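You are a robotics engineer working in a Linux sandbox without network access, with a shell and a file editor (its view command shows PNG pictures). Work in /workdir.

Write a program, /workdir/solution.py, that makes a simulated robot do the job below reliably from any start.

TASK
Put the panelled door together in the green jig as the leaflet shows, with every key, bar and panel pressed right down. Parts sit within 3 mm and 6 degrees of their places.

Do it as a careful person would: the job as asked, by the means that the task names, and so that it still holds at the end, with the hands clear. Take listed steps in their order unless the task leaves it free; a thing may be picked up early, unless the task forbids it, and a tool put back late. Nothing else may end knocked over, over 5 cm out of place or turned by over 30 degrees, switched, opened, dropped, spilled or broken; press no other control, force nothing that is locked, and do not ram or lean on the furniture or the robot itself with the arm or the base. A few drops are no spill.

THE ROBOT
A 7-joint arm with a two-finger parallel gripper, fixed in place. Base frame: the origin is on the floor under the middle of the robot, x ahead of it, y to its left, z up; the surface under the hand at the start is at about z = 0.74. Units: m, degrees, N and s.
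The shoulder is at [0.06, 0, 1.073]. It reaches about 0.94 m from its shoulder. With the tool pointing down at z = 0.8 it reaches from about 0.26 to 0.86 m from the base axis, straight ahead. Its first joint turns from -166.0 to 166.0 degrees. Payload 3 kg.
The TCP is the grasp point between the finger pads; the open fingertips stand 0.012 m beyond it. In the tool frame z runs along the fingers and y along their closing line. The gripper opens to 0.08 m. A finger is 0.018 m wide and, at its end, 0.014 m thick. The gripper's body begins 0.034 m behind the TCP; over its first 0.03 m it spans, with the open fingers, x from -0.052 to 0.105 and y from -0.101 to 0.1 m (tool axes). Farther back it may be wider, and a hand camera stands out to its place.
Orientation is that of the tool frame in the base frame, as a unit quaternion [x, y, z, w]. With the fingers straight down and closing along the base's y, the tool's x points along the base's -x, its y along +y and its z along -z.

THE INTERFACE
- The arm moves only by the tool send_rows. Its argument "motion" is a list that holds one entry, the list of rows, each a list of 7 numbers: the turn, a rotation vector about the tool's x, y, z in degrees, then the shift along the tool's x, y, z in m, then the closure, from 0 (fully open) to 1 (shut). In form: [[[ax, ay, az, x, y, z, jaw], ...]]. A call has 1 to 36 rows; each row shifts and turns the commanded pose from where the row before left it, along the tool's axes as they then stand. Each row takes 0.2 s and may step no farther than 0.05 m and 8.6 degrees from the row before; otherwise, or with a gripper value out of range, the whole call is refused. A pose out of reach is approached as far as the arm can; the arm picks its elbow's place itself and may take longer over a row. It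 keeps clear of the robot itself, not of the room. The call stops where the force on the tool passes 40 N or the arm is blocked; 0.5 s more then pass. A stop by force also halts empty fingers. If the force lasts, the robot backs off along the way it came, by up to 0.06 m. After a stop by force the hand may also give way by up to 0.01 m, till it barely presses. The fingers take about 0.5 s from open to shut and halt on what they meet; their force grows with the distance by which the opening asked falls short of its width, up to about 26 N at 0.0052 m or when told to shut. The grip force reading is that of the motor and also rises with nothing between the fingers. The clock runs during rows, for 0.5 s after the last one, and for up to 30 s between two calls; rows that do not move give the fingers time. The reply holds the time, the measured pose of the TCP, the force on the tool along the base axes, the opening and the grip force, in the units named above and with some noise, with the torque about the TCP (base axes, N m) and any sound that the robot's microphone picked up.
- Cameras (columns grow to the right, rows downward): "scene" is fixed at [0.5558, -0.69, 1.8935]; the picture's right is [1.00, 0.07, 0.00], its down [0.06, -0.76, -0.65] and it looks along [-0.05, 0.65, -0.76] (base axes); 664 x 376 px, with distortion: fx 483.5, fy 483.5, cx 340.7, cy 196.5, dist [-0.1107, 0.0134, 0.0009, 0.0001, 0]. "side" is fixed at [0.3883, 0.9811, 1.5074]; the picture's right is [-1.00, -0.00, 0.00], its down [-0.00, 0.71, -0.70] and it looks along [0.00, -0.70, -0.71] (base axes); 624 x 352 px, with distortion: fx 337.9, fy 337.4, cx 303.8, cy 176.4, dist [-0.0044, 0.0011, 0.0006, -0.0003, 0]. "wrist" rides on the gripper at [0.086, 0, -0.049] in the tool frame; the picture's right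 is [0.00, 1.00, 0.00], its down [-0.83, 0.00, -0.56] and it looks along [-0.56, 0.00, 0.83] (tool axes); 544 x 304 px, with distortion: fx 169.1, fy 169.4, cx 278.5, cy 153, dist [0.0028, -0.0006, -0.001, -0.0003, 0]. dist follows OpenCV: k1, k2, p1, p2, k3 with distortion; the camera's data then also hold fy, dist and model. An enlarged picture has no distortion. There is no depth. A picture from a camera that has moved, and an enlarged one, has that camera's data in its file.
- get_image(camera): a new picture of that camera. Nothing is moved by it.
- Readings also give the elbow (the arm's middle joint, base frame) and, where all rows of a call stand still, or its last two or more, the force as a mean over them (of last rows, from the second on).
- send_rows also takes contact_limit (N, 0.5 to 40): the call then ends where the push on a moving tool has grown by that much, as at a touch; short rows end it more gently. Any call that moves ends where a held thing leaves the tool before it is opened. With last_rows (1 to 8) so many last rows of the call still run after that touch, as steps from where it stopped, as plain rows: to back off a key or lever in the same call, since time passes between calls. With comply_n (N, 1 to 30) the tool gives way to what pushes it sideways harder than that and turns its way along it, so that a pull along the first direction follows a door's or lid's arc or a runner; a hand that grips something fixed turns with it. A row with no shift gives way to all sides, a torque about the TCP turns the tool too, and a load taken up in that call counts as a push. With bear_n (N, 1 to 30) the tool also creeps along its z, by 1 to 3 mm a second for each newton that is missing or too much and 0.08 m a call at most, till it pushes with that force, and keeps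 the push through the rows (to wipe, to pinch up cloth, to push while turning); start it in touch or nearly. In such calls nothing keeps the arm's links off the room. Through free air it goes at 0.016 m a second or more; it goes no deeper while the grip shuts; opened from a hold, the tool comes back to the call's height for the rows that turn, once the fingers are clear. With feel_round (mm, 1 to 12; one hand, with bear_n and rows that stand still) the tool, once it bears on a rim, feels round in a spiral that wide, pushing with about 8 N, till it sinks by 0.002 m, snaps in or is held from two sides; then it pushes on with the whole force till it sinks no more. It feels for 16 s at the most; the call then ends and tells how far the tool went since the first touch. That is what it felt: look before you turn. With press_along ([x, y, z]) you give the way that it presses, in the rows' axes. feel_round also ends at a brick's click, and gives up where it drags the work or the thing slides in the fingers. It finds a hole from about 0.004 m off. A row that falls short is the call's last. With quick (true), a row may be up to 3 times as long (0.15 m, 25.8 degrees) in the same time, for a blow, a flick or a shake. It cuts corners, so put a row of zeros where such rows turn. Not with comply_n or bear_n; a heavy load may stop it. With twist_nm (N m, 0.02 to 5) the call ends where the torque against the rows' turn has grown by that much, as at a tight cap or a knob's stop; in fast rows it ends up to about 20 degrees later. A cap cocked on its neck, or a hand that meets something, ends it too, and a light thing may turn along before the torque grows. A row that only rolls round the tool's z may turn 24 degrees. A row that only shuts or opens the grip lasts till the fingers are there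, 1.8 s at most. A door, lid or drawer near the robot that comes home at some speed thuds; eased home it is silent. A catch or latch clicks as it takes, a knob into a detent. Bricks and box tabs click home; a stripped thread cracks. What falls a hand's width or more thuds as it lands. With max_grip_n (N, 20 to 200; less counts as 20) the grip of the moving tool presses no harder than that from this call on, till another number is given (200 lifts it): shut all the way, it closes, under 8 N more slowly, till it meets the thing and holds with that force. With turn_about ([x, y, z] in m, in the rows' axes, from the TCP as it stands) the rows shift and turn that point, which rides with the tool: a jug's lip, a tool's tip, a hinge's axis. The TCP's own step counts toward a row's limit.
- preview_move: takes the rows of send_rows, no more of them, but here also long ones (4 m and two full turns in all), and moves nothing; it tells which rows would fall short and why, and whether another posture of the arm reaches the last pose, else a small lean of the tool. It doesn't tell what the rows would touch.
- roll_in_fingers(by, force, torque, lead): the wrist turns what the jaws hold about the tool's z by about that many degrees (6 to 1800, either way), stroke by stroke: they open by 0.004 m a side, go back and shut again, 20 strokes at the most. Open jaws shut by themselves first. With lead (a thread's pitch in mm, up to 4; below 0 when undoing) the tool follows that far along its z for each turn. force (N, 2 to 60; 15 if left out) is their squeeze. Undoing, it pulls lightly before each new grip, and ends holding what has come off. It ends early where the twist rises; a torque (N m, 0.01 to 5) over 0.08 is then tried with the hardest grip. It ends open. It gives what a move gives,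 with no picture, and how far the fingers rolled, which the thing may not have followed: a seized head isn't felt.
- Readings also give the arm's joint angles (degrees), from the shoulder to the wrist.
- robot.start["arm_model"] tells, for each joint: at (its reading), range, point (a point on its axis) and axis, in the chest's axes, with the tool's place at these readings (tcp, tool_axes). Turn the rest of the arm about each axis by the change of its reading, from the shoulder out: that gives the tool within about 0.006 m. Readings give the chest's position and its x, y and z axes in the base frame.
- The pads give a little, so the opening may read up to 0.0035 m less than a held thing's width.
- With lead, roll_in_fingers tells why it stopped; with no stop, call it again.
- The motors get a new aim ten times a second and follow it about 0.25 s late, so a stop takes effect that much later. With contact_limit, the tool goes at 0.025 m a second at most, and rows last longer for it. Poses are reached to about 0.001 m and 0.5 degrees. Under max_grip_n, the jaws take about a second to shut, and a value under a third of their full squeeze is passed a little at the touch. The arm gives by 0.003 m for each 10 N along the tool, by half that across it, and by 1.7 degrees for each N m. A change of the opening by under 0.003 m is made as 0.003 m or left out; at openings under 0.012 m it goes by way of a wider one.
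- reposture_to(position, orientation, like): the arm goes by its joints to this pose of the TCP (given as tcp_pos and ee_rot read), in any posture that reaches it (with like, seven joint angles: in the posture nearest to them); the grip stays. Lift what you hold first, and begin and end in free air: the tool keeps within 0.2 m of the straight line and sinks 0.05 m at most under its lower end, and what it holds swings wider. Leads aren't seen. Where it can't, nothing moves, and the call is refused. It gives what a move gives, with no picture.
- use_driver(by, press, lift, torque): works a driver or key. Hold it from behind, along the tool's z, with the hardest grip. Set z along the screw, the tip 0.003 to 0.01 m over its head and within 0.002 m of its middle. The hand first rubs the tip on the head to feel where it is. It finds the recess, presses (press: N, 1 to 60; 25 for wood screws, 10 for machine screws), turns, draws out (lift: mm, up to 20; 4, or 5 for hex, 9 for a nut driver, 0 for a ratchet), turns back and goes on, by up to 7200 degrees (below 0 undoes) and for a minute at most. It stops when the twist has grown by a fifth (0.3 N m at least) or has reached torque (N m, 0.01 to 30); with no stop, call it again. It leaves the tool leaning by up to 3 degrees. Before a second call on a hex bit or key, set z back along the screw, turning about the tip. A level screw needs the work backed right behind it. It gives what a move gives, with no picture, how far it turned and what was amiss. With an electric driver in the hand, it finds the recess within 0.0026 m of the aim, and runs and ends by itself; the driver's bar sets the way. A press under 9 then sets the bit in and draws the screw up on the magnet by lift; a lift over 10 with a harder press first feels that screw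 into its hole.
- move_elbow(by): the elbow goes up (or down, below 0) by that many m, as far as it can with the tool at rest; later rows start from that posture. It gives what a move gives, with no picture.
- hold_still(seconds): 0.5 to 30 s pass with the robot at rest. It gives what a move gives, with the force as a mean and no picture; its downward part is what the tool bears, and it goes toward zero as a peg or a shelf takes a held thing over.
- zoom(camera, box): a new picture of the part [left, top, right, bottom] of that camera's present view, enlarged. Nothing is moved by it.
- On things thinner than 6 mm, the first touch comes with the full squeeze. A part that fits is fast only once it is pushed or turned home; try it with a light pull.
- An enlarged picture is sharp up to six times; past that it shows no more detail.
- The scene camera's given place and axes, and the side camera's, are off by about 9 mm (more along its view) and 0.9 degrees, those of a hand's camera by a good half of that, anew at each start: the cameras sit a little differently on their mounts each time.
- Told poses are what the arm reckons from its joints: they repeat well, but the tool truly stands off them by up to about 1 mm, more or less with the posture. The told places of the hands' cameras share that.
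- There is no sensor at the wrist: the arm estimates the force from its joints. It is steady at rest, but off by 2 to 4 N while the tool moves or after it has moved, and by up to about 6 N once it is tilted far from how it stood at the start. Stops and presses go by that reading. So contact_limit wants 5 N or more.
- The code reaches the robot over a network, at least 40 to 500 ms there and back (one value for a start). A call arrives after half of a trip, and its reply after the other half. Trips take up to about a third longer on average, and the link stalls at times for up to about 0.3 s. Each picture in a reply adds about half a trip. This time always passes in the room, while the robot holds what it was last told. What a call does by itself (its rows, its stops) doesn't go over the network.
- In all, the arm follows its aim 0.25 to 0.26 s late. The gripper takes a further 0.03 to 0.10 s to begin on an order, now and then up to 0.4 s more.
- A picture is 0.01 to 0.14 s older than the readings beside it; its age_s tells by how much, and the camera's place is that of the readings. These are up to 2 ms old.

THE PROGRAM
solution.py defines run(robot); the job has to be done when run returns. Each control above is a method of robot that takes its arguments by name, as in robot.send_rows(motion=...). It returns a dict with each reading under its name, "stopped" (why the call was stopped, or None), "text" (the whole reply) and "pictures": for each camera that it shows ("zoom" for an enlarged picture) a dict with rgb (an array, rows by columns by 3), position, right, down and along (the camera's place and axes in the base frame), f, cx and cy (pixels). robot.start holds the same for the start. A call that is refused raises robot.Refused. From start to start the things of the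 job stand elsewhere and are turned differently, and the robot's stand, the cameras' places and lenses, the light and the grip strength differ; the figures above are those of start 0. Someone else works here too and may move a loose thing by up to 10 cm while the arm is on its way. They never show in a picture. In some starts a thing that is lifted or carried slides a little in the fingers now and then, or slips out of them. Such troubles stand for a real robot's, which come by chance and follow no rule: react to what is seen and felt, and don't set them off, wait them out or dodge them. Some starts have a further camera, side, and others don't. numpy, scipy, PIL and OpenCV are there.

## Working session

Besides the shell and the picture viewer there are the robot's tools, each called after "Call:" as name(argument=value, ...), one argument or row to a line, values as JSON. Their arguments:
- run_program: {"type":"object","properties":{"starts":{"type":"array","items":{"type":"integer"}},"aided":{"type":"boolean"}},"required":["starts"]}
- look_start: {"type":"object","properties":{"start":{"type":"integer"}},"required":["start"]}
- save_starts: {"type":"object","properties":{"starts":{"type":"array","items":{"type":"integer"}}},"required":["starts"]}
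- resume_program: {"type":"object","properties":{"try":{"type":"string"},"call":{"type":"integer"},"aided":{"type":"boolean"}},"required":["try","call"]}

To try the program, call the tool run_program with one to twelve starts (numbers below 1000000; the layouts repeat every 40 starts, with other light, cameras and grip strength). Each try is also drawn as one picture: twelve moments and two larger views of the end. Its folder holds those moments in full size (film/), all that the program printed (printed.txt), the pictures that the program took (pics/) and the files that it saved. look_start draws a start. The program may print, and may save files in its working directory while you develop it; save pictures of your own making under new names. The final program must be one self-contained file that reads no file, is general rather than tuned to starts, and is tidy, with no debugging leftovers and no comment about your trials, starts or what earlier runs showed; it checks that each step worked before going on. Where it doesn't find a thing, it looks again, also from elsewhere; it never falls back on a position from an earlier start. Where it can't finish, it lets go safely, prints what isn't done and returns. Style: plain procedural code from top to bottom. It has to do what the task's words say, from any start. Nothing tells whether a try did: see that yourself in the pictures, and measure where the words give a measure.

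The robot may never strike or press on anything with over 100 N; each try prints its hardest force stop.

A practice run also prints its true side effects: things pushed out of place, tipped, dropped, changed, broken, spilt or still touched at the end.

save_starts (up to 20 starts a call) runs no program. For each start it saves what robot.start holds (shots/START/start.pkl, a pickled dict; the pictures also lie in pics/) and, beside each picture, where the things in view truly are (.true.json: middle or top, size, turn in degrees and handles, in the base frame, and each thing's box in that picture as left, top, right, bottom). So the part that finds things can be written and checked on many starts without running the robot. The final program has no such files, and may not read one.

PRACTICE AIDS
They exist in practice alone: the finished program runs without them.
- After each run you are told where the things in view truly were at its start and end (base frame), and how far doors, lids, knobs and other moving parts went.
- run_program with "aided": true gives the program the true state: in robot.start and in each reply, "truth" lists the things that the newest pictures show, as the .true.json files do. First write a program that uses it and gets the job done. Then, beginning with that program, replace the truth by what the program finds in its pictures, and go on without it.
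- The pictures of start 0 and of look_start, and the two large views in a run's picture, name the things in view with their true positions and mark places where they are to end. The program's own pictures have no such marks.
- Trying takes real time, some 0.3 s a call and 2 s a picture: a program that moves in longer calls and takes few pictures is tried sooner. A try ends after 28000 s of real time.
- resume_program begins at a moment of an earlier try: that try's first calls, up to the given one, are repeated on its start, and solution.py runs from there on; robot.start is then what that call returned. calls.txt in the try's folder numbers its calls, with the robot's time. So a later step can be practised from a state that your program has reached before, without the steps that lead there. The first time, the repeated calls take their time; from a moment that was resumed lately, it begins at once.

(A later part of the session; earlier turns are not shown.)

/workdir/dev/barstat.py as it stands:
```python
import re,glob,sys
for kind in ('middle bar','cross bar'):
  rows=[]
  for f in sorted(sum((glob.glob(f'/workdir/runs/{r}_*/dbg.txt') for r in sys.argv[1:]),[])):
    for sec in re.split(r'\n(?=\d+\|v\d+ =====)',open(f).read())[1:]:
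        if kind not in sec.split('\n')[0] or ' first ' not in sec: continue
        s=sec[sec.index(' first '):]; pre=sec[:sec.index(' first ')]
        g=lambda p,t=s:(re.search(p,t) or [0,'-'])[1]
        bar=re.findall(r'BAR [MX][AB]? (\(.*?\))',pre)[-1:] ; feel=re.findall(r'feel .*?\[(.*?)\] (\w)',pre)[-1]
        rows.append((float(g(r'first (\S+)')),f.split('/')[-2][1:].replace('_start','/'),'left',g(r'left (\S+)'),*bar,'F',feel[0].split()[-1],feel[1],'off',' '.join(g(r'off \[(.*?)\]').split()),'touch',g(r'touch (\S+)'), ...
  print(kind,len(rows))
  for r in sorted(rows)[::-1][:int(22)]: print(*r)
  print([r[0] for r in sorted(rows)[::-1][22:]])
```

```bash
cd /workdir && cat src/90_run.py src/30_arm.py && cat dev/tail_m.py dev/tail_m2.py dev/ins.sh resume2.sh build.sh
```

```text
# ---------------------------------------------------------------- the job

def fetch_and_fit(step):
    """One round of work on a step: moves a part into its seat, or nearer to that; tells whether it is in."""
    dbg_snap()  #dev
    name, seat = STEPS[step][0], pose(*STEPS[step][1:])
    found = locate(name)
    if found is None:
        return False
    (T, views), others = found, placed_parts() + world['loose']
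    S = min((seat @ pose(yaw=yaw) for yaw in range(0, 360, KIT[name]['symmetry'])),
            key=lambda S: np.abs(box_of(name, T) - box_of(name, world['jig'] @ S)).max())
    if not (entered(name, T, world['jig'] @ S) and press(name, S)):
        path = plan_rolling(name, T, others)
        if path:
            roll(path)
            world['loose'].insert(0, (name, T))
            return False
        fitting = plan_fitting(name, T, seat, others)
        plan = fitting or plan_tipping(name, T, others) or plan_shifting(name, T, seat, others)
        dbg('plan', 'fit' if fitting else 'shift' if plan else None, plan and untwist(plan[0]), plan and plan[1:3])  #dev
        if plan is None:
            way = plan_sliding(name, T, seat, others)
            if way is not None and slide(name, T, way):
                world['loose'].insert(0, (name, pose(way) @ T))
            else:
                world['absent'].append((name, T))
            world['wary'] = 0
            return False
        grip, width, play, S = plan
        if not pick_up(name, T, views, grip, width, play, others):
            survey(name, T[:3, 3])
            return False
        if not fitting:
            put_down(S)
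        if not (fitting and put_in(name, S) and press(name, S)):
            if arm['load']:
                put_aside(others)
            world['loose'].insert(0, (name, settled(name, levelled(name, arm['left']))))
            return False
    world['placed'][step] = (name, S)
    press_again(check_door())
    return True


def press_again(steps):
    """Presses the parts of these steps once more; one that isn't down counts as loose again."""
    for step in sorted(steps):
        name, seat = world['placed'][step]
        if not press(name, seat) and not press(name, seat):
            world['loose'].insert(0, (name, world['jig'] @ seat))
            del world['placed'][step]


def steps_left():
    return [step for step in range(len(STEPS)) if step not in world['placed']]


def assemble():
    """Goes through the leaflet's steps till all parts are in and down, or till one has had too many rounds."""
    rounds = np.zeros(len(STEPS))
    while steps_left() and rounds.max() < 14:
        step = steps_left()[0]
        if not rounds[step]: dbg('=====', step, STEPS[step][0])  #dev
        rounds[step] += 1
        if fetch_and_fit(step) and not steps_left():
            dbg('=====', 17, 'final')  #dev
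            press_again(world['placed'])


def run(robot):
    wake(robot)
    world.update(models=kit_models(), placed={}, loose=[], absent=[], spots=[], touches=[], wary=0)
    if not find_jig():
        print('Not done: the jig was not found, so no part is in it.')
        return
    assemble()
    if steps_left():
        print('Not done:', ', '.join(STEPS[step][0] for step in steps_left()))
    move(raised(arm['aim'], 80))

# ---------------------------------------------------------------- the arm

def note(reply):
    """Keeps the readings of a reply."""
    T = np.eye(4)
    T[:3, :3] = Rotation.from_quat(reply['ee_rot']).as_matrix()
    T[:3, 3] = np.array(reply['tcp_pos']) * 1000
    arm.update(tool=T, joints=np.array(reply['joint angles']), opening=reply['opening'] * 1000,
               force=np.array(reply['contact_force']), stopped=reply['stopped'])
    arm['text'] = reply['text']  #dev
    if arm['load'] and arm['opening'] < arm['width'] - 5:
        dbg('LOST', arm['load'][0], (inv(world['jig']) @ arm['tool'] @ arm['load'][1])[:3, 3])  #dev
        unload()


def unload():
    """Notes where the held part has left the fingers."""
    arm['left'], arm['load'] = arm['tool'] @ arm['load'][1], None


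def hand(at, yaw, tilt=0.0):
    """The tool pointing down, with its camera looking along yaw; a tilt makes it look more steeply."""
    return pose(at, yaw) @ turn((0, 180 + tilt, 0))


def forward(joints):
    """The tool's pose and its Jacobian (per radian) at these joint angles."""
    model = arm['model']
    turns = Rotation.from_rotvec(model['axis'] * (joints - model['at'])[:, None], degrees=True).as_matrix()
    R, t, axes, points = np.eye(3), model['chest'], [], []
    for Q, axis, point in zip(turns, model['axis'], model['point']):
        axes.append(R @ axis)
        points.append(R @ point + t)
        R, t = R @ Q, t + R @ (point - Q @ point)
    T = np.eye(4)
    T[:3, :3], T[:3, 3] = R @ model['tool_axes'], R @ model['tcp'] + t
    return T, np.hstack([np.cross(axes, T[:3, 3] - points), axes]).T


def solve_joints(T, joints, fixed):
    """Joint angles near these, with one of them kept fixed, that give a tool pose; None if there are none."""
    free, scale = np.arange(7) != fixed, np.array([1, 1, 1, 300, 300, 300])
    for _ in range(25):
        now, jacobian = forward(joints)
        error = scale * np.r_[T[:3, 3] - now[:3, 3], Rotation.from_matrix(T[:3, :3] @ now[:3, :3].T).as_rotvec()]
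        if np.linalg.norm(error) < 0.3:
            return joints
        J = jacobian[:, free] * scale[:, None]
        step = np.degrees(np.linalg.solve(J.T @ J + 30 * np.eye(6), J.T @ error))
        joints[free] += step * min(1, 25 / np.abs(step).max())
    return None


def posture(T):
    """Joint angles that reach a tool pose, or None. The elbow is upright; only for near poses may the forearm roll."""
    bearing, (low, high) = bearing_of(T[:3, 3]), arm['model']['range'].T
    roll = bearing - np.degrees(np.arctan2(-T[0, 1], T[1, 1]))
    seeds = [((0, 15, 0, 115, 0, 55, 0), 2)]
    if np.linalg.norm(T[:2, 3] - 200 * T[:2, 2] - arm['model']['shoulder']) < 350:
        seeds += [((-0.15 * a, 20, 0.25 * a, 155, a, -14, -0.9 * a), 4) for a in (145, -145, 155, -155, 125, -125)]
    for seed, fixed in seeds:
        joints = np.array(seed, float)
        joints[0] += bearing
        joints[6] = (joints[6] + roll + 225) % 360 - 225
        joints = solve_joints(T, joints, fixed)
        if joints is not None and (joints > low + 4).all() and (joints < high - 4).all() and joints[3] > 33:
            return joints
    return None


def bearing_of(point):
    """The heading from the shoulder to a point."""
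    return np.degrees(np.arctan2(*(point[:2] - arm['model']['shoulder'])[::-1]))


def rows_between(start, end, step):
    """Rows that take the tool along a straight line."""
    move = untwist(inv(start) @ end)
    count = int(max(1, np.ceil(np.linalg.norm(move[:3]) / step), np.ceil(np.linalg.norm(move[3:]) / 6)))
    return [[*(move[3:] / count), *(turn(-move[3:] * k / count)[:3, :3] @ move[:3] / count / 1000), arm['jaw']]
            for k in range(count)]


def send(rows, **options):
    for first in range(0, len(rows), 36):
        motion = [[[float(v) for v in row] for row in rows[first:first + 36]]]
        note(arm['robot'].send_rows(motion=motion, **options))
        if arm['stopped']:
            break


def still(count):
    return [[0, 0, 0, 0, 0, 0, arm['jaw']]] * count


def move(T, step=25.0, rest=0):
    """Takes the tool straight to a pose and rests for some rows; tells whether it got there."""
    send(rows_between(arm['aim'], T, step) + still(rest))
    arrived = not arm['stopped'] and np.linalg.norm(arm['tool'][:3, 3] - T[:3, 3]) < 3
    arm['aim'] = T if arrived else arm['tool']
    return arrived


def jaws(opening):
    arm['jaw'] = 1 - opening / 80
    send(still(1))


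def swing(T, joints, splits=2):
    """Takes the arm by its joints to a pose, in shorter swings if need be; tells whether it got there."""
    try:
        note(arm['robot'].reposture_to(position=(T[:3, 3] / 1000).tolist(), like=joints.tolist(),
                                       orientation=Rotation.from_matrix(T[:3, :3]).as_quat().tolist()))
    except arm['robot'].Refused:
        halfway = (arm['joints'] + joints) / 2
        return splits > 0 and swing(forward(halfway)[0], halfway, splits - 1) and swing(T, joints, splits - 1)
    arrived = not arm['stopped'] and np.linalg.norm(arm['tool'][:3, 3] - T[:3, 3]) < 3
    arm['aim'] = T if arrived else arm['tool']
    return arrived


def wake(robot):
    start = robot.start
    model = start['arm_model']
    arm.update(robot=robot, jaw=0.0, load=None, width=0.0, offset=np.zeros(3), model={
        'at': np.array(model['at']), 'range': np.array(model['range']), 'axis': unit(np.array(model['axis'])),
        'point': np.array(model['point']) * 1000, 'tcp': np.array(model['tcp']) * 1000,
        'tool_axes': np.array(model['tool_axes']).T, 'chest': np.array(start['chest position']) * 1000})
    arm['model']['shoulder'] = (arm['model']['chest'] + arm['model']['point'][0])[:2]
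    note(start)
    arm['aim'] = arm['tool']
    arm['mount'] = arm['told mount'] = inv(arm['tool']) @ told_pose(start['pictures']['wrist'])



real_lower = lower_in
OFFS = {}


def lower_in(name, goal):
    if name in OFFS and OFFS[name]:
        x, y, yaw = OFFS[name].pop(0)
        P = goal @ arm['load'][1]
        goal = P @ pose((x, y, 0), yaw) @ inv(P) @ goal
    real_lower(name, goal)


def trial(steps, middle, cross=()):
    OFFS.update({'middle bar': list(middle), 'cross bar': list(cross)})
    for step in steps:
        dbg('=====', step, STEPS[step][0])
        print(step, fetch_and_fit(step))


def ends(tag, name, seat, goal):
    target = line_up(name, seat)
    P = inv(target) @ DBG['views'][-1]['tool'] @ arm['load'][1]
    print(tag, 'tool', untwist(inv(goal) @ arm['tool']), 'A', apply(P, (112, 0, 0)), 'B', apply(P, (-112, 0, 0)),
          'door', untwist(inv(world['jig'] @ seat) @ target)[[0, 1, 5]], DBG.get('M'), arm['force'])


def trial(offset, moves):
    name, seat = 'middle bar', pose(*STEPS[8][1:])
    T, views = locate(name); others = placed_parts() + world['loose']
    grip, width, play, S = plan_fitting(name, T, seat, others)
    pick_up(name, T, views, grip, width, play, others)
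    target = world['jig'] @ S
    travel(raised(target @ inv(arm['load'][1]))); look_at_load()
    move(lowered(target @ inv(arm['load'][1]), -19), 5, 2)
    target = line_up(name, S)
    held = arm['load'][1]
    goal = target @ inv(held)
    at = lambda x, y, z, yaw: target @ pose((x + offset[0], y + offset[1], z), yaw + offset[2]) @ inv(held)
    steer(at(0, 0, 13, 0), (4.5, 3, 2, 3, 2))
    ends('hover', name, S, goal)
    bias = arm['aim'] @ inv(at(0, 0, 15, 0))
    for m in moves:
        move(bias @ at(*m), 1.5, 2)
        ends(m, name, S, goal)
awk '/ first /{f=1} / touch /{f=0; t=1} /=====/{print; p=0} f&&/first|rub|left|off|BAR/{print} t&&/ press /{print; t=0}' runs/$1/dbg.txt | cut -d' ' -f2- | cut -c1-100
#!/bin/bash
# usage: resume2.sh TAIL TRY CALL statement
cd /workdir
(cat $1; printf "\n\ndef run(robot):\n    resume(robot, '$2', $3)\n    $4\n") > /tmp/tail_resume.py
./build.sh /tmp/tail_resume.py
#!/bin/bash
cd /workdir
if [ "$1" = final ]; then cat src/*.py | grep -v '#dev$' > solution.py; else cat src/*.py $1 dev/tail_dbg.py > solution.py; fi
python -c "import ast;ast.parse(open('solution.py').read())"; wc -l solution.py
```

```bash
cd /workdir && cat src/20_models.py && cat dev/tail_dbg.py dev/tail_drop.py && ls runs | tail -20 && python dev/barstat.py 049 050 | head -70
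```

```text
# ---------------------------------------------------------------- the kit

def frame_member(length, notches):
    """A mitred stile or rail. Its outer edge is at -y; the ledge and the notches are at +y."""
    h = length / 2
    pieces = [prism([(-h, -20), (h, -20), (h - 40, 20), (40 - h, 20)], 0, 5, foot=0.8),
              prism([(-h, -20), (h, -20), (h - 36, 16), (36 - h, 16)], 5, 18)]
    for x in notches:
        pieces = cut(pieces, block(x - 6.5, x + 6.5, 8.5, 30, 5, 30))
    for s in (1, -1):
        mouth = pose((s * (h - 19), -1, 0), -90 - 45 * s)
        outline = apply(mouth, [(-2, -4, 0), (12.5, -7.6, 0), (12.5, 7.6, 0), (-2, 4, 0)])
        pieces = cut(pieces, prism([tuple(p[:2]) for p in outline], 5, 30))
    return pieces


def kit_models():
    jig = [block(-160, 160, -123, 123, -12, 0)]
    for sx, sy in itertools.product((1, -1), repeat=2):
        jig += [block(sx * 96, sx * 157.4, sy * 104.4, sy * 120.4, 0, 9.1, 1.5),
                block(sx * 141.4, sx * 157.4, sy * 59, sy * 120.4, 0, 9.1, 1.5),
                block(sx * 70.6, sx * 100.6, sy * 33.5, sy * 63.5, 0, 4.2, 1.3)]
    middle = [block(-112, 112, -5.9, 5.9, 5, 18), block(-100.4, 100.4, -9.9, 9.9, 0, 5, foot=0.8)]
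    for x in (-37, 37):
        middle = cut(middle, block(x - 6.5, x + 6.5, -9, 9, 11.3, 30))
    key = [prism([(0, -4 * s), (12 * s, -7 * s), (12 * s, 7 * s), (0, 4 * s)], 0, 25, 1.0, foot=1.0)[:-2] for s in (1, -1)]
    panel = [block(-30.6, 30.6, -30.6, 30.6, 0, 8, 13.6, 3, 1.0), block(-17, 17, -17, 17, 8, 20, 1.5)]
    finger = [block(-9.5, 9.5, -0.5, 14, -10, 12), block(-11, 11, 1, 28, -45, -10)]
    return {'jig': solid(jig, 3.0),
            'leaflet': solid([block(-211, 211, 0, 300, -4.1, 0)], 6.0),
            'finger': solid(finger),
            'hand': solid([block(-52, 105, -101, 101, -64, -34), block(-60, 105, -101, 101, -200, -64)], 15.0),
            'stile': solid(frame_member(282, (-37, 37))),
            'rail': solid(frame_member(208, (0,))),
            'key': solid(key, 1.0),
            'middle bar': solid(middle),
            'cross bar': solid(cut([block(-75.2, 75.2, -5.8, 5.8, 0, 13.1, foot=0.7)], block(-6.5, 6.5, -9, 9, -5, 6.6))),
            'oak panel': solid(panel),
            'walnut panel': solid(panel)}



import pickle, time, traceback, resource
np.set_printoptions(suppress=True, linewidth=200, precision=2)
DBG = {'views': [], 'draws': [], 'log': [], 'file': None, 't0': time.time()}
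def dbg(*a):
    line = ' '.join('%.2f' % x if isinstance(x, float) else str(x) for x in a)
    DBG['file'].write('%d|v%d ' % (len(DBG['log']), len(DBG['views']) - 1) + line + '\n'); DBG['file'].flush()
def dbg_view(v):
    v['n'] = len(DBG['views'])
    DBG['views'].append({k: x for k, x in v.items() if k not in ('image', 'fingers')})
def dbg_draw(v, parts):
    DBG['draws'].append((v['n'], [(n, T.copy()) for n, T in parts]))
def dbg_save():
    pickle.dump(dict(views=DBG['views'], snaps=DBG.get('snaps'), draws=DBG['draws'], log=DBG['log'], start=DBG['start'], world={k: x for k, x in world.items() if k != 'models'},
                     arm={k: x for k, x in arm.items() if k != 'robot'}), open('dbg.pkl', 'wb'))
def dbg_snap():
    import copy
    n = DBG.get('base', 0) + sum(not isinstance(o, str) for _, _, o in DBG['log'])
    DBG.setdefault('snaps', {})[n] = copy.deepcopy(({k: x for k, x in world.items() if k != 'models'}, {k: x for k, x in arm.items() if k != 'robot'}))
    dbg('-- call', n); dbg_save()
def resume(robot, name, n):
    D = pickle.load(open('/workdir/runs/%s/dbg.pkl' % name, 'rb')); DBG['base'] = n
    w, a = D['snaps'][n]; robot.start = DBG['start'] = D['start']
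    world.update({'wary': 0, **w}, models=kit_models()); arm.update(a, robot=robot)
class Rec:
    def __init__(s, r): s.r = r; s.start = r.start; s.Refused = r.Refused
    def __getattr__(s, k):
        def f(**a):
            try: o = getattr(s.r, k)(**a)
            except s.r.Refused as e:
                DBG['log'].append((k, a, str(e))); dbg('REFUSED', k, str(e)[:200]); raise
            DBG['log'].append((k, a, {x: y for x, y in o.items() if x != 'pictures'}))
            if o.get('stopped') and 'contact_limit' not in a: dbg('STOP', k, o['stopped'])
            for w in ('thud', 'sound', 'heard'):
                if w in o.get('text', ''): dbg('TEXT', [l for l in o['text'].split('\n') if w in l]); break
            if o.get('truth') and 'jig' in world:
                t = o['truth']; t = t['things'] if isinstance(t, dict) else t
                for x in t:
                    c = apply(inv(world['jig']), np.array(x['centre']) * 1000)
                    if 'mitred' in x['name'] and np.abs(c[:2]).max() < 130 and c[2] < 27 and len(world.get('placed', [])) >= 8:
                        key = ('S' if 'stile' in x['name'] else 'R') + '-+'[int(c[:2].sum() > 0)]
                        z = (round(x['foot_top_z'][0] * 1000 - 754), round(x['foot_top_z'][1] * 1000 - 772), x['tilt'])
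                        if np.abs(np.subtract(DBG.get(key, (0, 0, 0)), z)).max() > (0 if z == (0, 0, 0) else 1): DBG[key] = z; dbg('BAR', key, z, k)
                    if 'bar' in x['name'] and abs(c[0]) < 45 and abs(c[1]) < 8 and c[2] < 27:
                        key = 'M' if abs(c[0]) < 15 else 'XA' if c[0] < 0 else 'XB'
                        z = (round(x['foot_top_z'][0] * 1000 - (754 if key == 'M' else 759)), round(x['foot_top_z'][1] * 1000 - 772))
                        if DBG.get(key) != z: DBG[key] = z; dbg('BAR', key, z, k)
            return o
        return f
main = run
def run(robot):
    DBG['file'] = open('dbg.txt', 'w'); DBG['start'] = robot.start
    try: main(Rec(robot))
    except Exception: dbg(traceback.format_exc()); print(traceback.format_exc()[-600:])
    dbg_save()
    print('real', int(time.time() - DBG['t0']), 's; cpu', int(time.process_time()), 's; MB', resource.getrusage(resource.RUSAGE_SELF).ru_maxrss // 1024, 'calls', len(DBG['log']), 'placed', len(world.get('placed', [])))


real_travel, real_fetch = travel, fetch_and_fit
DROP = {'rng': None, 'step': -1, 'done': set()}
CHANCE = {'stile': 0.15, 'rail': 0.2, 'key': 0.25, 'middle bar': 0.6, 'cross bar': 0.5, 'oak panel': 0.25, 'walnut panel': 0.25}


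def fetch_and_fit(step):
    DROP['step'] = step
    return real_fetch(step)


def travel(T):
    if DROP['rng'] is None:
        DROP['rng'] = np.random.default_rng(int(arm['robot'].start['pictures']['wrist']['rgb'].sum()))
    rng = DROP['rng']
    if arm['load'] and DROP['step'] not in DROP['done'] and np.linalg.norm((T - arm['aim'])[:2, 3]) > 100:
        DROP['done'].add(DROP['step'])
        if rng.random() < CHANCE[arm['load'][0]]:
            start, end = raised(arm['aim'], 4), raised(T, 4)
            if posture(end) is not None and move(start, 12):
                a, b = arm['joints'], posture(end)
                share = rng.uniform(0.1, 0.95)
                mid = raised(forward(a + share * (b - a))[0])
                if posture(mid) is not None and free_way([a, posture(mid)]) and swing(mid, posture(mid)):
                    way = (end - mid)[:3, 3] * (1, 1, 0)
                    way = unit(way) * min(np.linalg.norm(way) + 20, rng.uniform(40, 130))
                    goal = pose(mid[:3, 3] + way, rng.uniform(-15, 15)) @ pose(-mid[:3, 3]) @ mid
                    rows = rows_between(mid, goal, np.linalg.norm(way) / 3 + 0.1)
                    for row in rows:
                        row[6] = 1 - (arm['width'] + 14) / 80
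                    load, arm['load'] = arm['load'], None
                    send(rows)
                    arm['aim'], arm['load'] = arm['tool'], load
                    dbg('DROP', load[0], (inv(world['jig']) @ arm['tool'] @ load[1])[:3, 3], np.linalg.norm(way))
                    unload()
                    move(lowered(arm['aim'], -15))
                    return False
    return real_travel(T)
049_start94
049_start96
049_start97
050_start0
050_start1
050_start10
050_start12
050_start13
050_start14
050_start4
050_start5
050_start8
050_start9
051_start12
052_start12
053_start12
054_start12
055_start12
056_start12
057_start12
middle bar 12
12.48 50/0 left 11.78 (10, 13) F 7.4 N off 1.18 1.16 12.89 touch 11.79 P 7.89
11.62 49/91 left 11.62 (10, 13) F 5.3 N off 0.55 1.26 12.52 touch 11.89 P 7.69
11.05 50/9 left 11.05 (11, 11) F 4.6 N off 0.86 0.47 11.91 touch 10.16 P -0.04
11.04 49/94 left 11.04 (10, 11) F 4. N off 0.45 0.4 11.17 touch 9.42 P 0.02
10.72 50/12 left 10.72 (8, 13) F 5.7 N off 0.57 1.24 12.2 touch 11.68 P 7.58
10.63 49/96 left 10.63 (10, 11) F 1.7 N off 0.68 0.32 11.25 touch 6.75 P 0.05
10.62 49/97 left 10.62 (9, 10) F 4.1 N off 0.85 0.67 10.83 touch 7.15 P 0.15
10.59 50/4 left 10.59 (10, 11) F 1.1 N off 0.52 0.2 10.99 touch 7.13 P -0.17
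10.58 50/5 left 10.58 (10, 11) F 3.7 N off 0.75 0.4 10.7 touch 9.17 P 0.17
10.57 49/80 left 10.57 (10, 10) F 3. N off 0.62 0.31 11.11 touch 8.17 P 0.07
9.86 50/1 left 9.86 (9, 10) F 5.4 N off 0.26 0.45 10.32 touch 6.14 P -0.06
9.74 49/92 left 9.74 (9, 10) F 3. N off 0.43 0.57 10.28 touch 7.07 P 0.07
[]
cross bar 24
12.43 50/9 left 11.83 (12, 12) F 7.8 N off 0.68 0.78 12.18 touch 11.80 P 0.10
12.37 50/0 left 10.37 (12, 12) F 2.1 s off 0.6 1.1 10.32 touch 10.18 P -0.12
12.28 49/80 left 11.18 (11, 11) F 6.7 N off 0.6 0.38 11.9 touch 10.57 P -0.13
12.26 49/91 left 10.76 (12, 12) F 6. N off 0.65 0.16 11.15 touch 10.69 P -0.01
12.18 49/96 left 11.28 (12, 13) F 0.1 s off 0.57 0.63 11.7 touch 11.71 P 0.11
12.11 49/91 left 10.71 (12, 12) F 0.1 s off 0.63 0.89 11.49 touch 10.99 P -0.11
12.07 49/92 left 8.37 (12, 13) F -1.4 s off 0.62 0.75 11.77 touch 10.07 P -0.13
12.01 50/9 left 11.91 (12, 13) F 1.5 s off 0.6 1.45 12.56 touch 12.66 P 8.96
12.01 50/1 left 11.81 (12, 12) F 9.2 N off 0.62 0.53 11.95 touch 11.66 P 0.06
11.97 49/80 left 11.97 (11, 12) F 6. N off 0.38 0.49 12.15 touch 11.15 P 0.15
11.95 50/5 left 11.95 (12, 12) F 9.6 N off 0.47 0.53 12.18 touch 12.17 P 0.37
11.93 50/4 left 11.93 (12, 12) F 5.3 N off 0.94 1.07 12.31 touch 12.12 P 0.22
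11.9 49/96 left 11.90 (12, 12) F 5.6 N off 0.38 0.29 12.26 touch 11.80 P -0.20
11.89 49/97 left 11.89 (12, 12) F 2.1 s off 0.42 0.3 12.48 touch 20.40 P 18.30
11.87 50/12 left 11.87 (11, 12) F 6.7 N off 0.42 0.93 11.8 touch 10.14 P -0.16
11.85 49/97 left 11.85 (12, 12) F -0.4 s off 0.07 0.27 12.49 touch 11.01 P 0.01
11.76 50/5 left 11.76 (12, 12) F 3.7 s off 0.22 0.39 12.01 touch 11.84 P -0.06
11.69 49/92 left 11.69 (12, 12) F -0.3 s off 0.41 0.43 12.15 touch 12.11 P -0.19
11.58 50/0 left 11.58 (11, 12) F 7.3 N off 0.4 0.37 11.54 touch 11.39 P -0.01
11.52 50/12 left 11.52 (12, 12) F 8.3 N off 0.69 0.25 12.02 touch 11.58 P -0.02
11.4 49/94 left 11.40 (12, 12) F 8.1 N off 0.18 0.66 12.16 touch 11.79 P -0.01
11.3 49/94 left 11.30 (11, 12) F 8.4 N off 0.14 0.24 11.95 touch 11.34 P -0.06
[10.96, 9.99]
```

```bash
cd /workdir && for r in 050_start0 049_start91 050_start12 050_start9 049_start94 049_start96 049_start97 050_start4 050_start5 049_start80 050_start1 049_start92; do echo == $r; awk '/===== 8 /{f=1} /===== 9 /{f=0} f' runs/$r/dbg.txt | awk '/ load /{l2=l1; l1=$0} / door /{d=$0} / steer /{s=$0} / left /{print l1; print d; print s; print; g=1} g&&/ off /{print l1; print; exit}' | cut -d' ' -f2- | cut -c1-110; done
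```

```text
== 050_start0
load [0.88 0.89 0.89] [ 0.14 -0.01  0.14 -0.08  0.17 -0.01]
door [ 0.61 -0.57  0.06  0.01  0.    0.  ]
steer [ 0.15 -0.05  0.   -0.18]
left 11.78 [  0.16  -1.03 -11.78   0.18  -0.26   0.28]
load [0.81 0.83 0.84] [ 0.02 -0.03 -0.01 -0.05 -0.31  0.  ]
off [ 1.18  1.16 12.89]
== 049_start91
load [0.85 0.85 0.87] [ 0.11 -0.01 -0.02 -0.   -0.01  0.  ]
door [-0.53 -0.65  0.39 -0.    0.01 -0.  ]
steer [-0.35  0.49  0.    0.3 ]
left 11.62 [ -0.44  -0.31 -11.62   0.01  -0.36  -0.25]
load [0.81 0.82 0.85] [ 0.04  0.01 -0.05  0.   -0.18 -0.  ]
off [ 0.55  1.26 12.52]
== 050_start12
load [0.85 0.86 0.87] [-0.04 -0.02 -0.2   0.02  0.04  0.01]
door [ 0.53 -0.18  0.44 -0.    0.01  0.02]
steer [-0.23  0.22  0.    0.16]
left 10.72 [ -0.59  -0.34 -10.71   0.06  -0.42  -0.16]
load [0.8  0.81 0.85] [-0.05  0.01 -0.1  -0.07 -0.22 -0.03]
off [ 0.57  1.24 12.2 ]
== 050_start9
load [0.8  0.79 0.82] [-0.04 -0.03 -0.12  0.01  0.09  0.03]
door [-0.18 -0.7   0.37  0.01  0.01  0.02]
steer [ 0.34 -0.15  0.    0.03]
left 11.05 [  0.48  -0.75 -11.05   0.2    0.36  -0.03]
load [0.77 0.76 0.8 ] [-0.02 -0.01 -0.08  0.02  0.07  0.  ]
off [ 0.86  0.47 11.91]
== 049_start94
load [0.8  0.8  0.85] [ 0.08 -0.04  0.02 -0.    0.05  0.02]
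door [-0.79 -0.7  -0.02  0.01  0.    0.  ]
steer [0.11 0.14 0.   0.12]
left 11.04 [ -0.04  -0.5  -11.04  -0.04   0.09   0.04]
load [0.79 0.79 0.85] [ 0.05 -0.02 -0.01 -0.03  0.    0.04]
off [ 0.45  0.4  11.17]
== 049_start96
load [0.85 0.86 0.88] [ 0.01 -0.05 -0.15 -0.07  0.09  0.03]
door [ 0.08 -0.7  -0.01  0.01  0.01  0.01]
steer [ 0.32  0.3   0.   -0.22]
left 10.63 [  0.2   -0.66 -10.63   0.04   0.13   0.12]
load [0.82 0.82 0.85] [ 0.04 -0.01 -0.11 -0.02  0.1  -0.04]
off [ 0.68  0.32 11.25]
== 049_start97
load [0.81 0.81 0.57] [ 0.07 -0.   -0.02 -0.05  0.08 -0.01]
door [ 0.98  0.21 -0.17  0.    0.01  0.01]
steer [ 0.08 -0.53  0.    0.24]
left 10.62 [  0.7   -0.41 -10.62  -0.01  -0.12   0.01]
load [0.8 0.8 0.8] [ 0.05 -0.01 -0.04  0.    0.05 -0.03]
off [ 0.85  0.67 10.83]
== 050_start4
load [0.78 0.77 0.83] [ 0.05  0.04 -0.12  0.02  0.13 -0.01]
door [-0.27  0.3  -0.02  0.   -0.   -0.02]
steer [ 0.42 -0.09  0.    0.21]
left 10.59 [  0.22   0.05 -10.59   0.12   0.16  -0.11]
load [0.76 0.77 0.84] [ 0.05  0.01 -0.07  0.04  0.02  0.05]
off [ 0.52  0.2  10.99]
== 050_start5
load [0.77 0.77 0.85] [ 0.09 -0.   -0.03  0.17  0.01  0.03]
door [-0.16 -0.66  0.12  0.01 -0.    0.01]
steer [-0.32 -0.3   0.    0.35]
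left 10.58 [  0.21  -0.31 -10.58   0.18   0.11  -0.2 ]
load [0.77 0.77 0.85] [ 0.12  0.01 -0.03  0.08 -0.01  0.05]
off [ 0.75  0.4  10.7 ]
== 049_start80
load [0.86 0.86 0.88] [ 0.07 -0.01  0.04 -0.    0.03  0.  ]
door [-0.06 -0.38  0.17 -0.   -0.01  0.03]
steer [ 0.22 -0.    0.    0.  ]
left 10.57 [ -0.03  -0.58 -10.57   0.09   0.21  -0.  ]
load [0.84 0.84 0.86] [ 0.05 -0.   -0.02  0.01  0.04 -0.01]
off [ 0.62  0.31 11.11]
== 050_start1
load [0.73 0.72 0.81] [ 0.08 -0.07 -0.05 -0.04 -0.05  0.05]
door [-0.33  0.02  0.08 -0.   -0.01  0.01]
steer [-0.36  0.28  0.    0.19]
left 9.86 [ 0.41  0.33 -9.87  0.11 -0.03 -0.11]
load [0.74 0.7  0.71] [ 0.09  0.02 -0.04 -0.05  0.02  0.03]
off [ 0.26  0.45 10.32]
== 049_start92
load [0.78 0.79 0.84] [ 0.06 -0.01 -0.12 -0.04  0.08 -0.02]
door [ 0.77 -0.3   0.42 -0.    0.01  0.01]
steer [-0.15  0.07  0.    0.1 ]
left 9.74 [ 0.05 -0.17 -9.74  0.32  0.15 -0.1 ]
load [0.75 0.75 0.85] [ 0.09 -0.04 -0.08  0.02  0.07  0.01]
off [ 0.43  0.57 10.28]
```

```bash
cd /workdir && for r in 051 052 053 054 055 056; do echo "== $r"; bash dev/ins.sh ${r}_start12 | head -24; done; cat runs/057_start12/printed.txt | cut -c1-220 | head -20
```

```text
== 051
===== 8 middle bar
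first 10.15
BAR M (3, 5) send_rows
rub 1.20 8 [ 0.02  0.2  -4.8 ] over -5.15 [-0.7 -0.9  6.3] None
left 4.35 [ 0.54 -0.41 -4.36  0.09 -0.05 -0.05]
off [0.83 0.29 4.55]
BAR M (0, 0) send_rows
press 0.08
press -0.20
press -0.10
===== 9 cross bar
first 12.61
rub 1.20 8 [ 0.2  0.2 -0.1] over 0.51 [-0.3  1.6  7.1] None
rub 1.80 8 [-0.2 -0.4 -0.3] over 0.21 [-3.2 -2.2  9. ] None
BAR XA (5, 12) send_rows
rub 2.40 8 [ 0.  -0.6 -4.4] over -4.19 [-0.4 -2.4  4.3] None
left 7.81 [ 0.18 -0.68 -7.81 -0.02 -0.57  0.42]
off [ 0.39  0.69 12.81]
BAR XA (1, 12) send_rows
press -0.26
press 0.16
press 0.04
===== 10 cross bar
first 12.90
== 052
===== 8 middle bar
first 11.30
BAR M (5, 13) send_rows
rub 1.20 8 [0.33 0.47 0.09] over -0.30 [-0.4  0.2  5.1] None
left 9.20 [-0.24 -0.49 -9.19  0.26 -0.42  0.04]
off [ 1.28  2.14 11.57]
press 0.18
press -0.40
press -0.40
===== 9 cross bar
first 12.21
BAR XA (11, 12) send_rows
rub 1.20 8 [0.54 0.57 1.62] over -1.29 [ 0.4 -0.2  8.3] None
left 10.71 [ -0.46   0.01 -10.71  -0.21  -0.29   0.08]
off [ 1.68  0.95 11.7 ]
BAR XA (11, 11) send_rows
press -0.36
press 0.06
press 0.04
===== 10 cross bar
first 12.39
BAR XB (11, 13) send_rows
rub 1.20 8 [ 0.2 -0.3 -0.4] over -0.01 [-2.2 -1.   7. ] None
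left 11.99 [ -0.4   -0.28 -11.99   0.1   -0.19  -0.32]
== 053
===== 8 middle bar
first 13.25
BAR M (7, 8) send_rows
rub 1.20 8 [-0.1 -0.5 -5.9] over -2.15 [ 1.1 -0.3  6. ] None
left 7.35 [ 0.37 -0.41 -7.35  0.01 -0.24 -0.23]
off [0.41 0.45 8.21]
BAR M (6, 6) send_rows
press -0.22
press -0.10
press -0.00
== 054
===== 8 middle bar
first 11.00
BAR M (5, 13) send_rows
rub 1.20 8 [0.17 0.65 0.29] over -0.10 [-2.1  0.1  5.4] None
left 9.40 [ 0.22 -0.66 -9.39  0.04 -0.38  0.07]
off [ 0.33  1.71 11.57]
press 7.58
== 055
===== 8 middle bar
first wiggle 12.15
BAR M (9, 13) send_rows
first wiggled [  0.48   0.63 -11.26  -0.08  -0.1   -0.41]
first 11.05
left 11.05 [  0.13   0.13 -11.05   0.04  -0.4   -0.27]
off [ 0.86  1.38 12.22]
press 7.48
== 056
===== 8 middle bar
first wiggle 11.97
BAR M (10, 13) send_rows
first wiggled [  0.27  -0.2  -11.77  -0.11  -0.31   0.29]
BAR M (8, 13) send_rows
first 10.87
left 10.87 [ -0.22  -0.27 -10.87  -0.02  -0.1    0.18]
off [ 2.01  0.94 12.01]
press 0.08
press -0.40
press -0.10
hover tool [ -1.09  -0.19 -15.69   0.02  -0.05   0.13] A [113.25  -0.88  15.55] B [-110.75   -0.33   15.76] door [ 0.62 -0.06  0.03] (15, 16) [-0.7  0.5  0.3]
(0, 0, 13, 0) tool [ -1.16  -0.25 -14.29   0.13  -0.09   0.13] A [113.21  -0.92  13.99] B [-110.79   -0.35   14.25] door [ 0.59 -0.11  0.02] (13, 15) [-0.5  0.4  0.5]
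(0, 0, 12, 0) tool [ -1.29  -0.39 -12.98   0.02  -0.05   0.13] A [113.21  -0.92  12.96] B [-110.79   -0.38   13.11] door [ 0.54 -0.3   0.02] (12, 14) [-0.9  0.6  0. ]
(0, 1, 12, 0) tool [ -0.72   0.74 -12.79   0.02  -0.05   0.13] A [112.86  -0.11  12.75] B [-111.14    0.5    12.98] door [ 0.57 -0.17  0.02] (12, 13) [-0.9  1.   0.7]
(0, -1, 12, 0) tool [ -0.8   -0.61 -12.99   0.02  -0.05   0.13] A [112.74  -1.46  12.59] B [-111.26   -0.83   12.91] door [ 0.58 -0.31  0.02] (12, 13) [-1.5  0.6  0.5]
(0, 0, 12, 0) tool [ -0.8   -0.61 -12.99   0.02  -0.05   0.13] A [112.74  -1.5   12.62] B [-111.26   -0.83   12.89] door [ 0.58 -0.29  0.02] (12, 13) [-1.4  0.6  0.5]
(-1, 0, 12, 0) tool [ -0.08   0.1  -12.59   0.13  -0.09   0.13] A [112.16  -0.74  12.64] B [-111.84   -0.24   12.83] door [ 0.59 -0.2   0.02] (12, 13) [-1.2  1.1  0.4]
(-2, 0, 12, 0) tool [  1.26   0.02 -12.7    0.13  -0.09   0.13] A [110.6   -0.62  12.45] B [-113.4    -0.08   12.79] door [ 0.41 -0.09  0.01] (12, 13) [-0.8  1.   0.3]
(-3, 0, 12, 0) tool [  1.75  -0.34 -12.8    0.02  -0.05   0.13] A [110.31  -1.31  12.55] B [-113.69   -0.73   12.7 ] door [ 0.53 -0.19  0.02] (12, 13) [-2.1  2.   0.9]
(-3, 1, 12, 0) tool [  1.69   1.15 -12.61   0.13  -0.09   0.13] A [110.29   0.29  12.54] B [-113.71    0.8    12.69] door [ 0.53 -0.19  0.02] (12, 13) [-1.4  1.6  0.7]
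(-3, -1, 12, 0) tool [  1.68  -0.97 -12.6    0.02  -0.05   0.13] A [110.27  -1.46  12.45] B [-113.73   -0.76   12.62] door [ 0.45 -0.22  0.02] (11, 13) [-1.4  1.2  1.2]
(-3, 2, 12, 0) tool [  1.76   1.64 -12.51   0.17   0.01  -0.08] A [110.17   1.22  12.48] B [-113.83    0.98   12.7 ] door [ 0.44 -0.21  0.02] (12, 13) [-1.7  2.9  1.2]
(-3, -2, 12, 0) tool [  1.68  -1.54 -12.5    0.02  -0.05   0.28] A [110.11  -2.94  12.49] B [-113.88   -1.01   12.51] door [0.35 0.02 0.01] (11, 13) [-2.3 -0.3  1.3]
(-1, 0, 12, 0) tool [  0.34  -0.33 -12.6    0.17   0.01   0.13] A [111.61  -1.29  12.4 ] B [-112.39   -0.39   12.61] door [ 0.37 -0.14  0.01] (12, 13) [0.9 0.3 1.3]
(-1, 0, 9, 0) tool [  0.13  -0.26 -11.29   0.14  -0.35  -0.08] A [111.71  -0.78  11.84] B [-112.29   -0.76   10.68] door [ 0.54 -0.07  0.01] (10, 12) [-1.  -0.5  5.5]
real 85 s; cpu 15 s; MB 224 calls 51 placed 8
```

```bash
cd /workdir && cat src/10_geom.py | sed -n 1,80p; sed -n 1,75p src/40_vision.py
```

```text
# ---------------------------------------------------------------- poses (4 x 4, lengths in mm)

def pose(at=(0, 0, 0), yaw=0.0):
    T = turn((0, 0, yaw))
    T[:3, 3] = at
    return T


def turn(degrees):
    T = np.eye(4)
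    T[:3, :3] = Rotation.from_rotvec(degrees, degrees=True).as_matrix()
    return T


def inv(T):
    return np.linalg.inv(T)


def apply(T, points):
    return np.asarray(points, float) @ T[:3, :3].T + T[:3, 3]


def twist(v):
    """The pose of a shift (mm) and a rotation vector (degrees)."""
    return pose(v[:3]) @ turn(v[3:])


def untwist(T):
    return np.r_[T[:3, 3], Rotation.from_matrix(T[:3, :3]).as_rotvec(degrees=True)]


def yaw_of(T):
    return np.degrees(np.arctan2(T[1, 0], T[0, 0]))


def lean_of(T):
    return np.degrees(np.arccos(np.clip(T[2, 2], -1, 1)))


def unit(v):
    return v / (np.linalg.norm(v, axis=-1, keepdims=True) + 1e-12)


# ---------------------------------------------------------------- solids made of convex pieces

def plane(normal, point):
    n = unit(np.array(normal, float))
    return np.r_[n, -n @ point]


def prism(outline, z0, z1, bevel=0.0, rise=None, foot=0.0):
    """Planes round a convex, anticlockwise outline; the top rim may be bevelled and the foot chamfered."""
    rise = bevel if rise is None else rise
    planes = [plane((0, 0, -1), (0, 0, z0)), plane((0, 0, 1), (0, 0, z1))]
    for a, b in zip(outline, outline[1:] + outline[:1]):
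        n = unit(np.array([b[1] - a[1], a[0] - b[0]], float))
        planes.append(plane((*n, 0), (*a, 0)))
        if bevel:
            planes.append(plane((*(n * rise), bevel), (*a, z1 - rise)))
        if foot:
            planes.append(plane((*n, -1), (*a, z0 + foot)))
    return np.array(planes)


def block(x0, x1, y0, y1, z0, z1, bevel=0.0, rise=None, foot=0.0):
    (x0, x1), (y0, y1) = sorted((x0, x1)), sorted((y0, y1))
    return prism([(x0, y0), (x1, y0), (x1, y1), (x0, y1)], z0, z1, bevel, rise, foot)


def piece_edges(planes):
    """Ends of the edges of a convex piece."""
    i, j = np.triu_indices(len(planes), 1)
    along = np.cross(planes[i, :3], planes[j, :3])
    crossing = np.linalg.norm(along, axis=1) > 1e-3
    i, j, along = i[crossing], j[crossing], unit(along[crossing])
    foot = np.linalg.solve(np.stack([planes[i, :3], planes[j, :3], along], 1),
                           np.stack([-planes[i, 3], -planes[j, 3], 0 * i], 1)[..., None])[..., 0]
    lo, hi = clip_lines(foot @ planes[:, :3].T + planes[:, 3] - 1e-6, along @ planes[:, :3].T)
    real = hi - lo > 0.05
    return (foot + lo[:, None] * along)[real], (foot + hi[:, None] * along)[real]


# ---------------------------------------------------------------- pictures

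def told_pose(shot):
    T = pose(np.array(shot['position']) * 1000)
    T[:3, :3] = Rotation.from_matrix(np.array([shot['right'], shot['down'], shot['along']]).T).as_matrix()
    return T


def take(camera, points=None, most=4.0):
    """A new view, enlarged round the points (wrist camera only) by no more than most."""
    whole = arm['robot'].start['pictures'][camera]
    size = np.array(whole['rgb'].shape[1::-1])
    middle, span = size / 2, size
    if points is not None:
        lens = {'eye': arm['tool'] @ arm['mount'], 'f': whole['f'], 'centre': (whole['cx'], whole['cy'])}
        pixels = np.clip(project(lens, points), 0, size)
        span = size * np.clip(((np.ptp(pixels, axis=0) + 12) / size).max(), 1 / most, 1)
        middle = np.clip((pixels.min(0) + pixels.max(0)) / 2, span / 2, size - span / 2)
    box = np.r_[middle - span / 2, middle + span / 2].round().astype(int).tolist()
    shot = arm['robot'].zoom(camera=camera, box=box)['pictures']['zoom']
    view = {'image': shot['rgb'].astype(np.float32), 'f': shot['f'], 'centre': np.array([shot['cx'], shot['cy']]) - 0.5,
            'told': told_pose(shot), 'eye': told_pose(shot), 'fingers': []}
    if camera == 'wrist':
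        view.update(reading=arm['tool'], opening=arm['opening'])
        mount_view(view)
    dbg_view(view)  #dev
    return view


def mount_view(view):
    """Works out where the tool, the camera and the fingers truly were."""
    view['tool'] = pose(-arm['offset']) @ view['told'] @ inv(arm['told mount'])
    view['eye'] = view['tool'] @ arm['mount']
    view['fingers'] = fingers_at(view['tool'], view['opening'])


def fingers_at(tool, opening):
    return [(world['models']['finger'], tool @ pose(yaw=a) @ pose((0, opening / 2, 0))) for a in (0, 180)]


def bodies_of(parts):
    return [(world['models'][name], T) for name, T in parts]


def centre_of(name, T):
    model = world['models'][name]
    return apply(T, (model['low'] + model['high']) / 2)


def project(view, points):
    q = apply(inv(view['eye']), points)
    return q[..., :2] / np.maximum(q[..., 2:], 1) * view['f'] + view['centre']


def in_picture(view, pixels, margin=0):
    return ((pixels > margin) & (pixels < np.array(view['image'].shape[1::-1]) - 1 - margin)).all(-1)


def sample(image, pixels, how=cv2.INTER_LINEAR):
    """The image's values at a two-dimensional array of pixels."""
    pixels = np.clip(pixels, -9, 9999).astype(np.float32)
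    return cv2.remap(image, pixels[..., 0], pixels[..., 1], how, borderMode=cv2.BORDER_REPLICATE)


def grid(frame, half, step, z=0.0):
    """Points of a square grid in a frame's plane, rows along its y."""
    x, y = np.meshgrid(*2 * [np.arange(-half, half + step / 2, step)])
    return apply(frame, np.stack([x, y, 0 * x + z], -1))


# ---------------------------------------------------------------- fitting models to edges

def edges_of(view, model, T, others):
```

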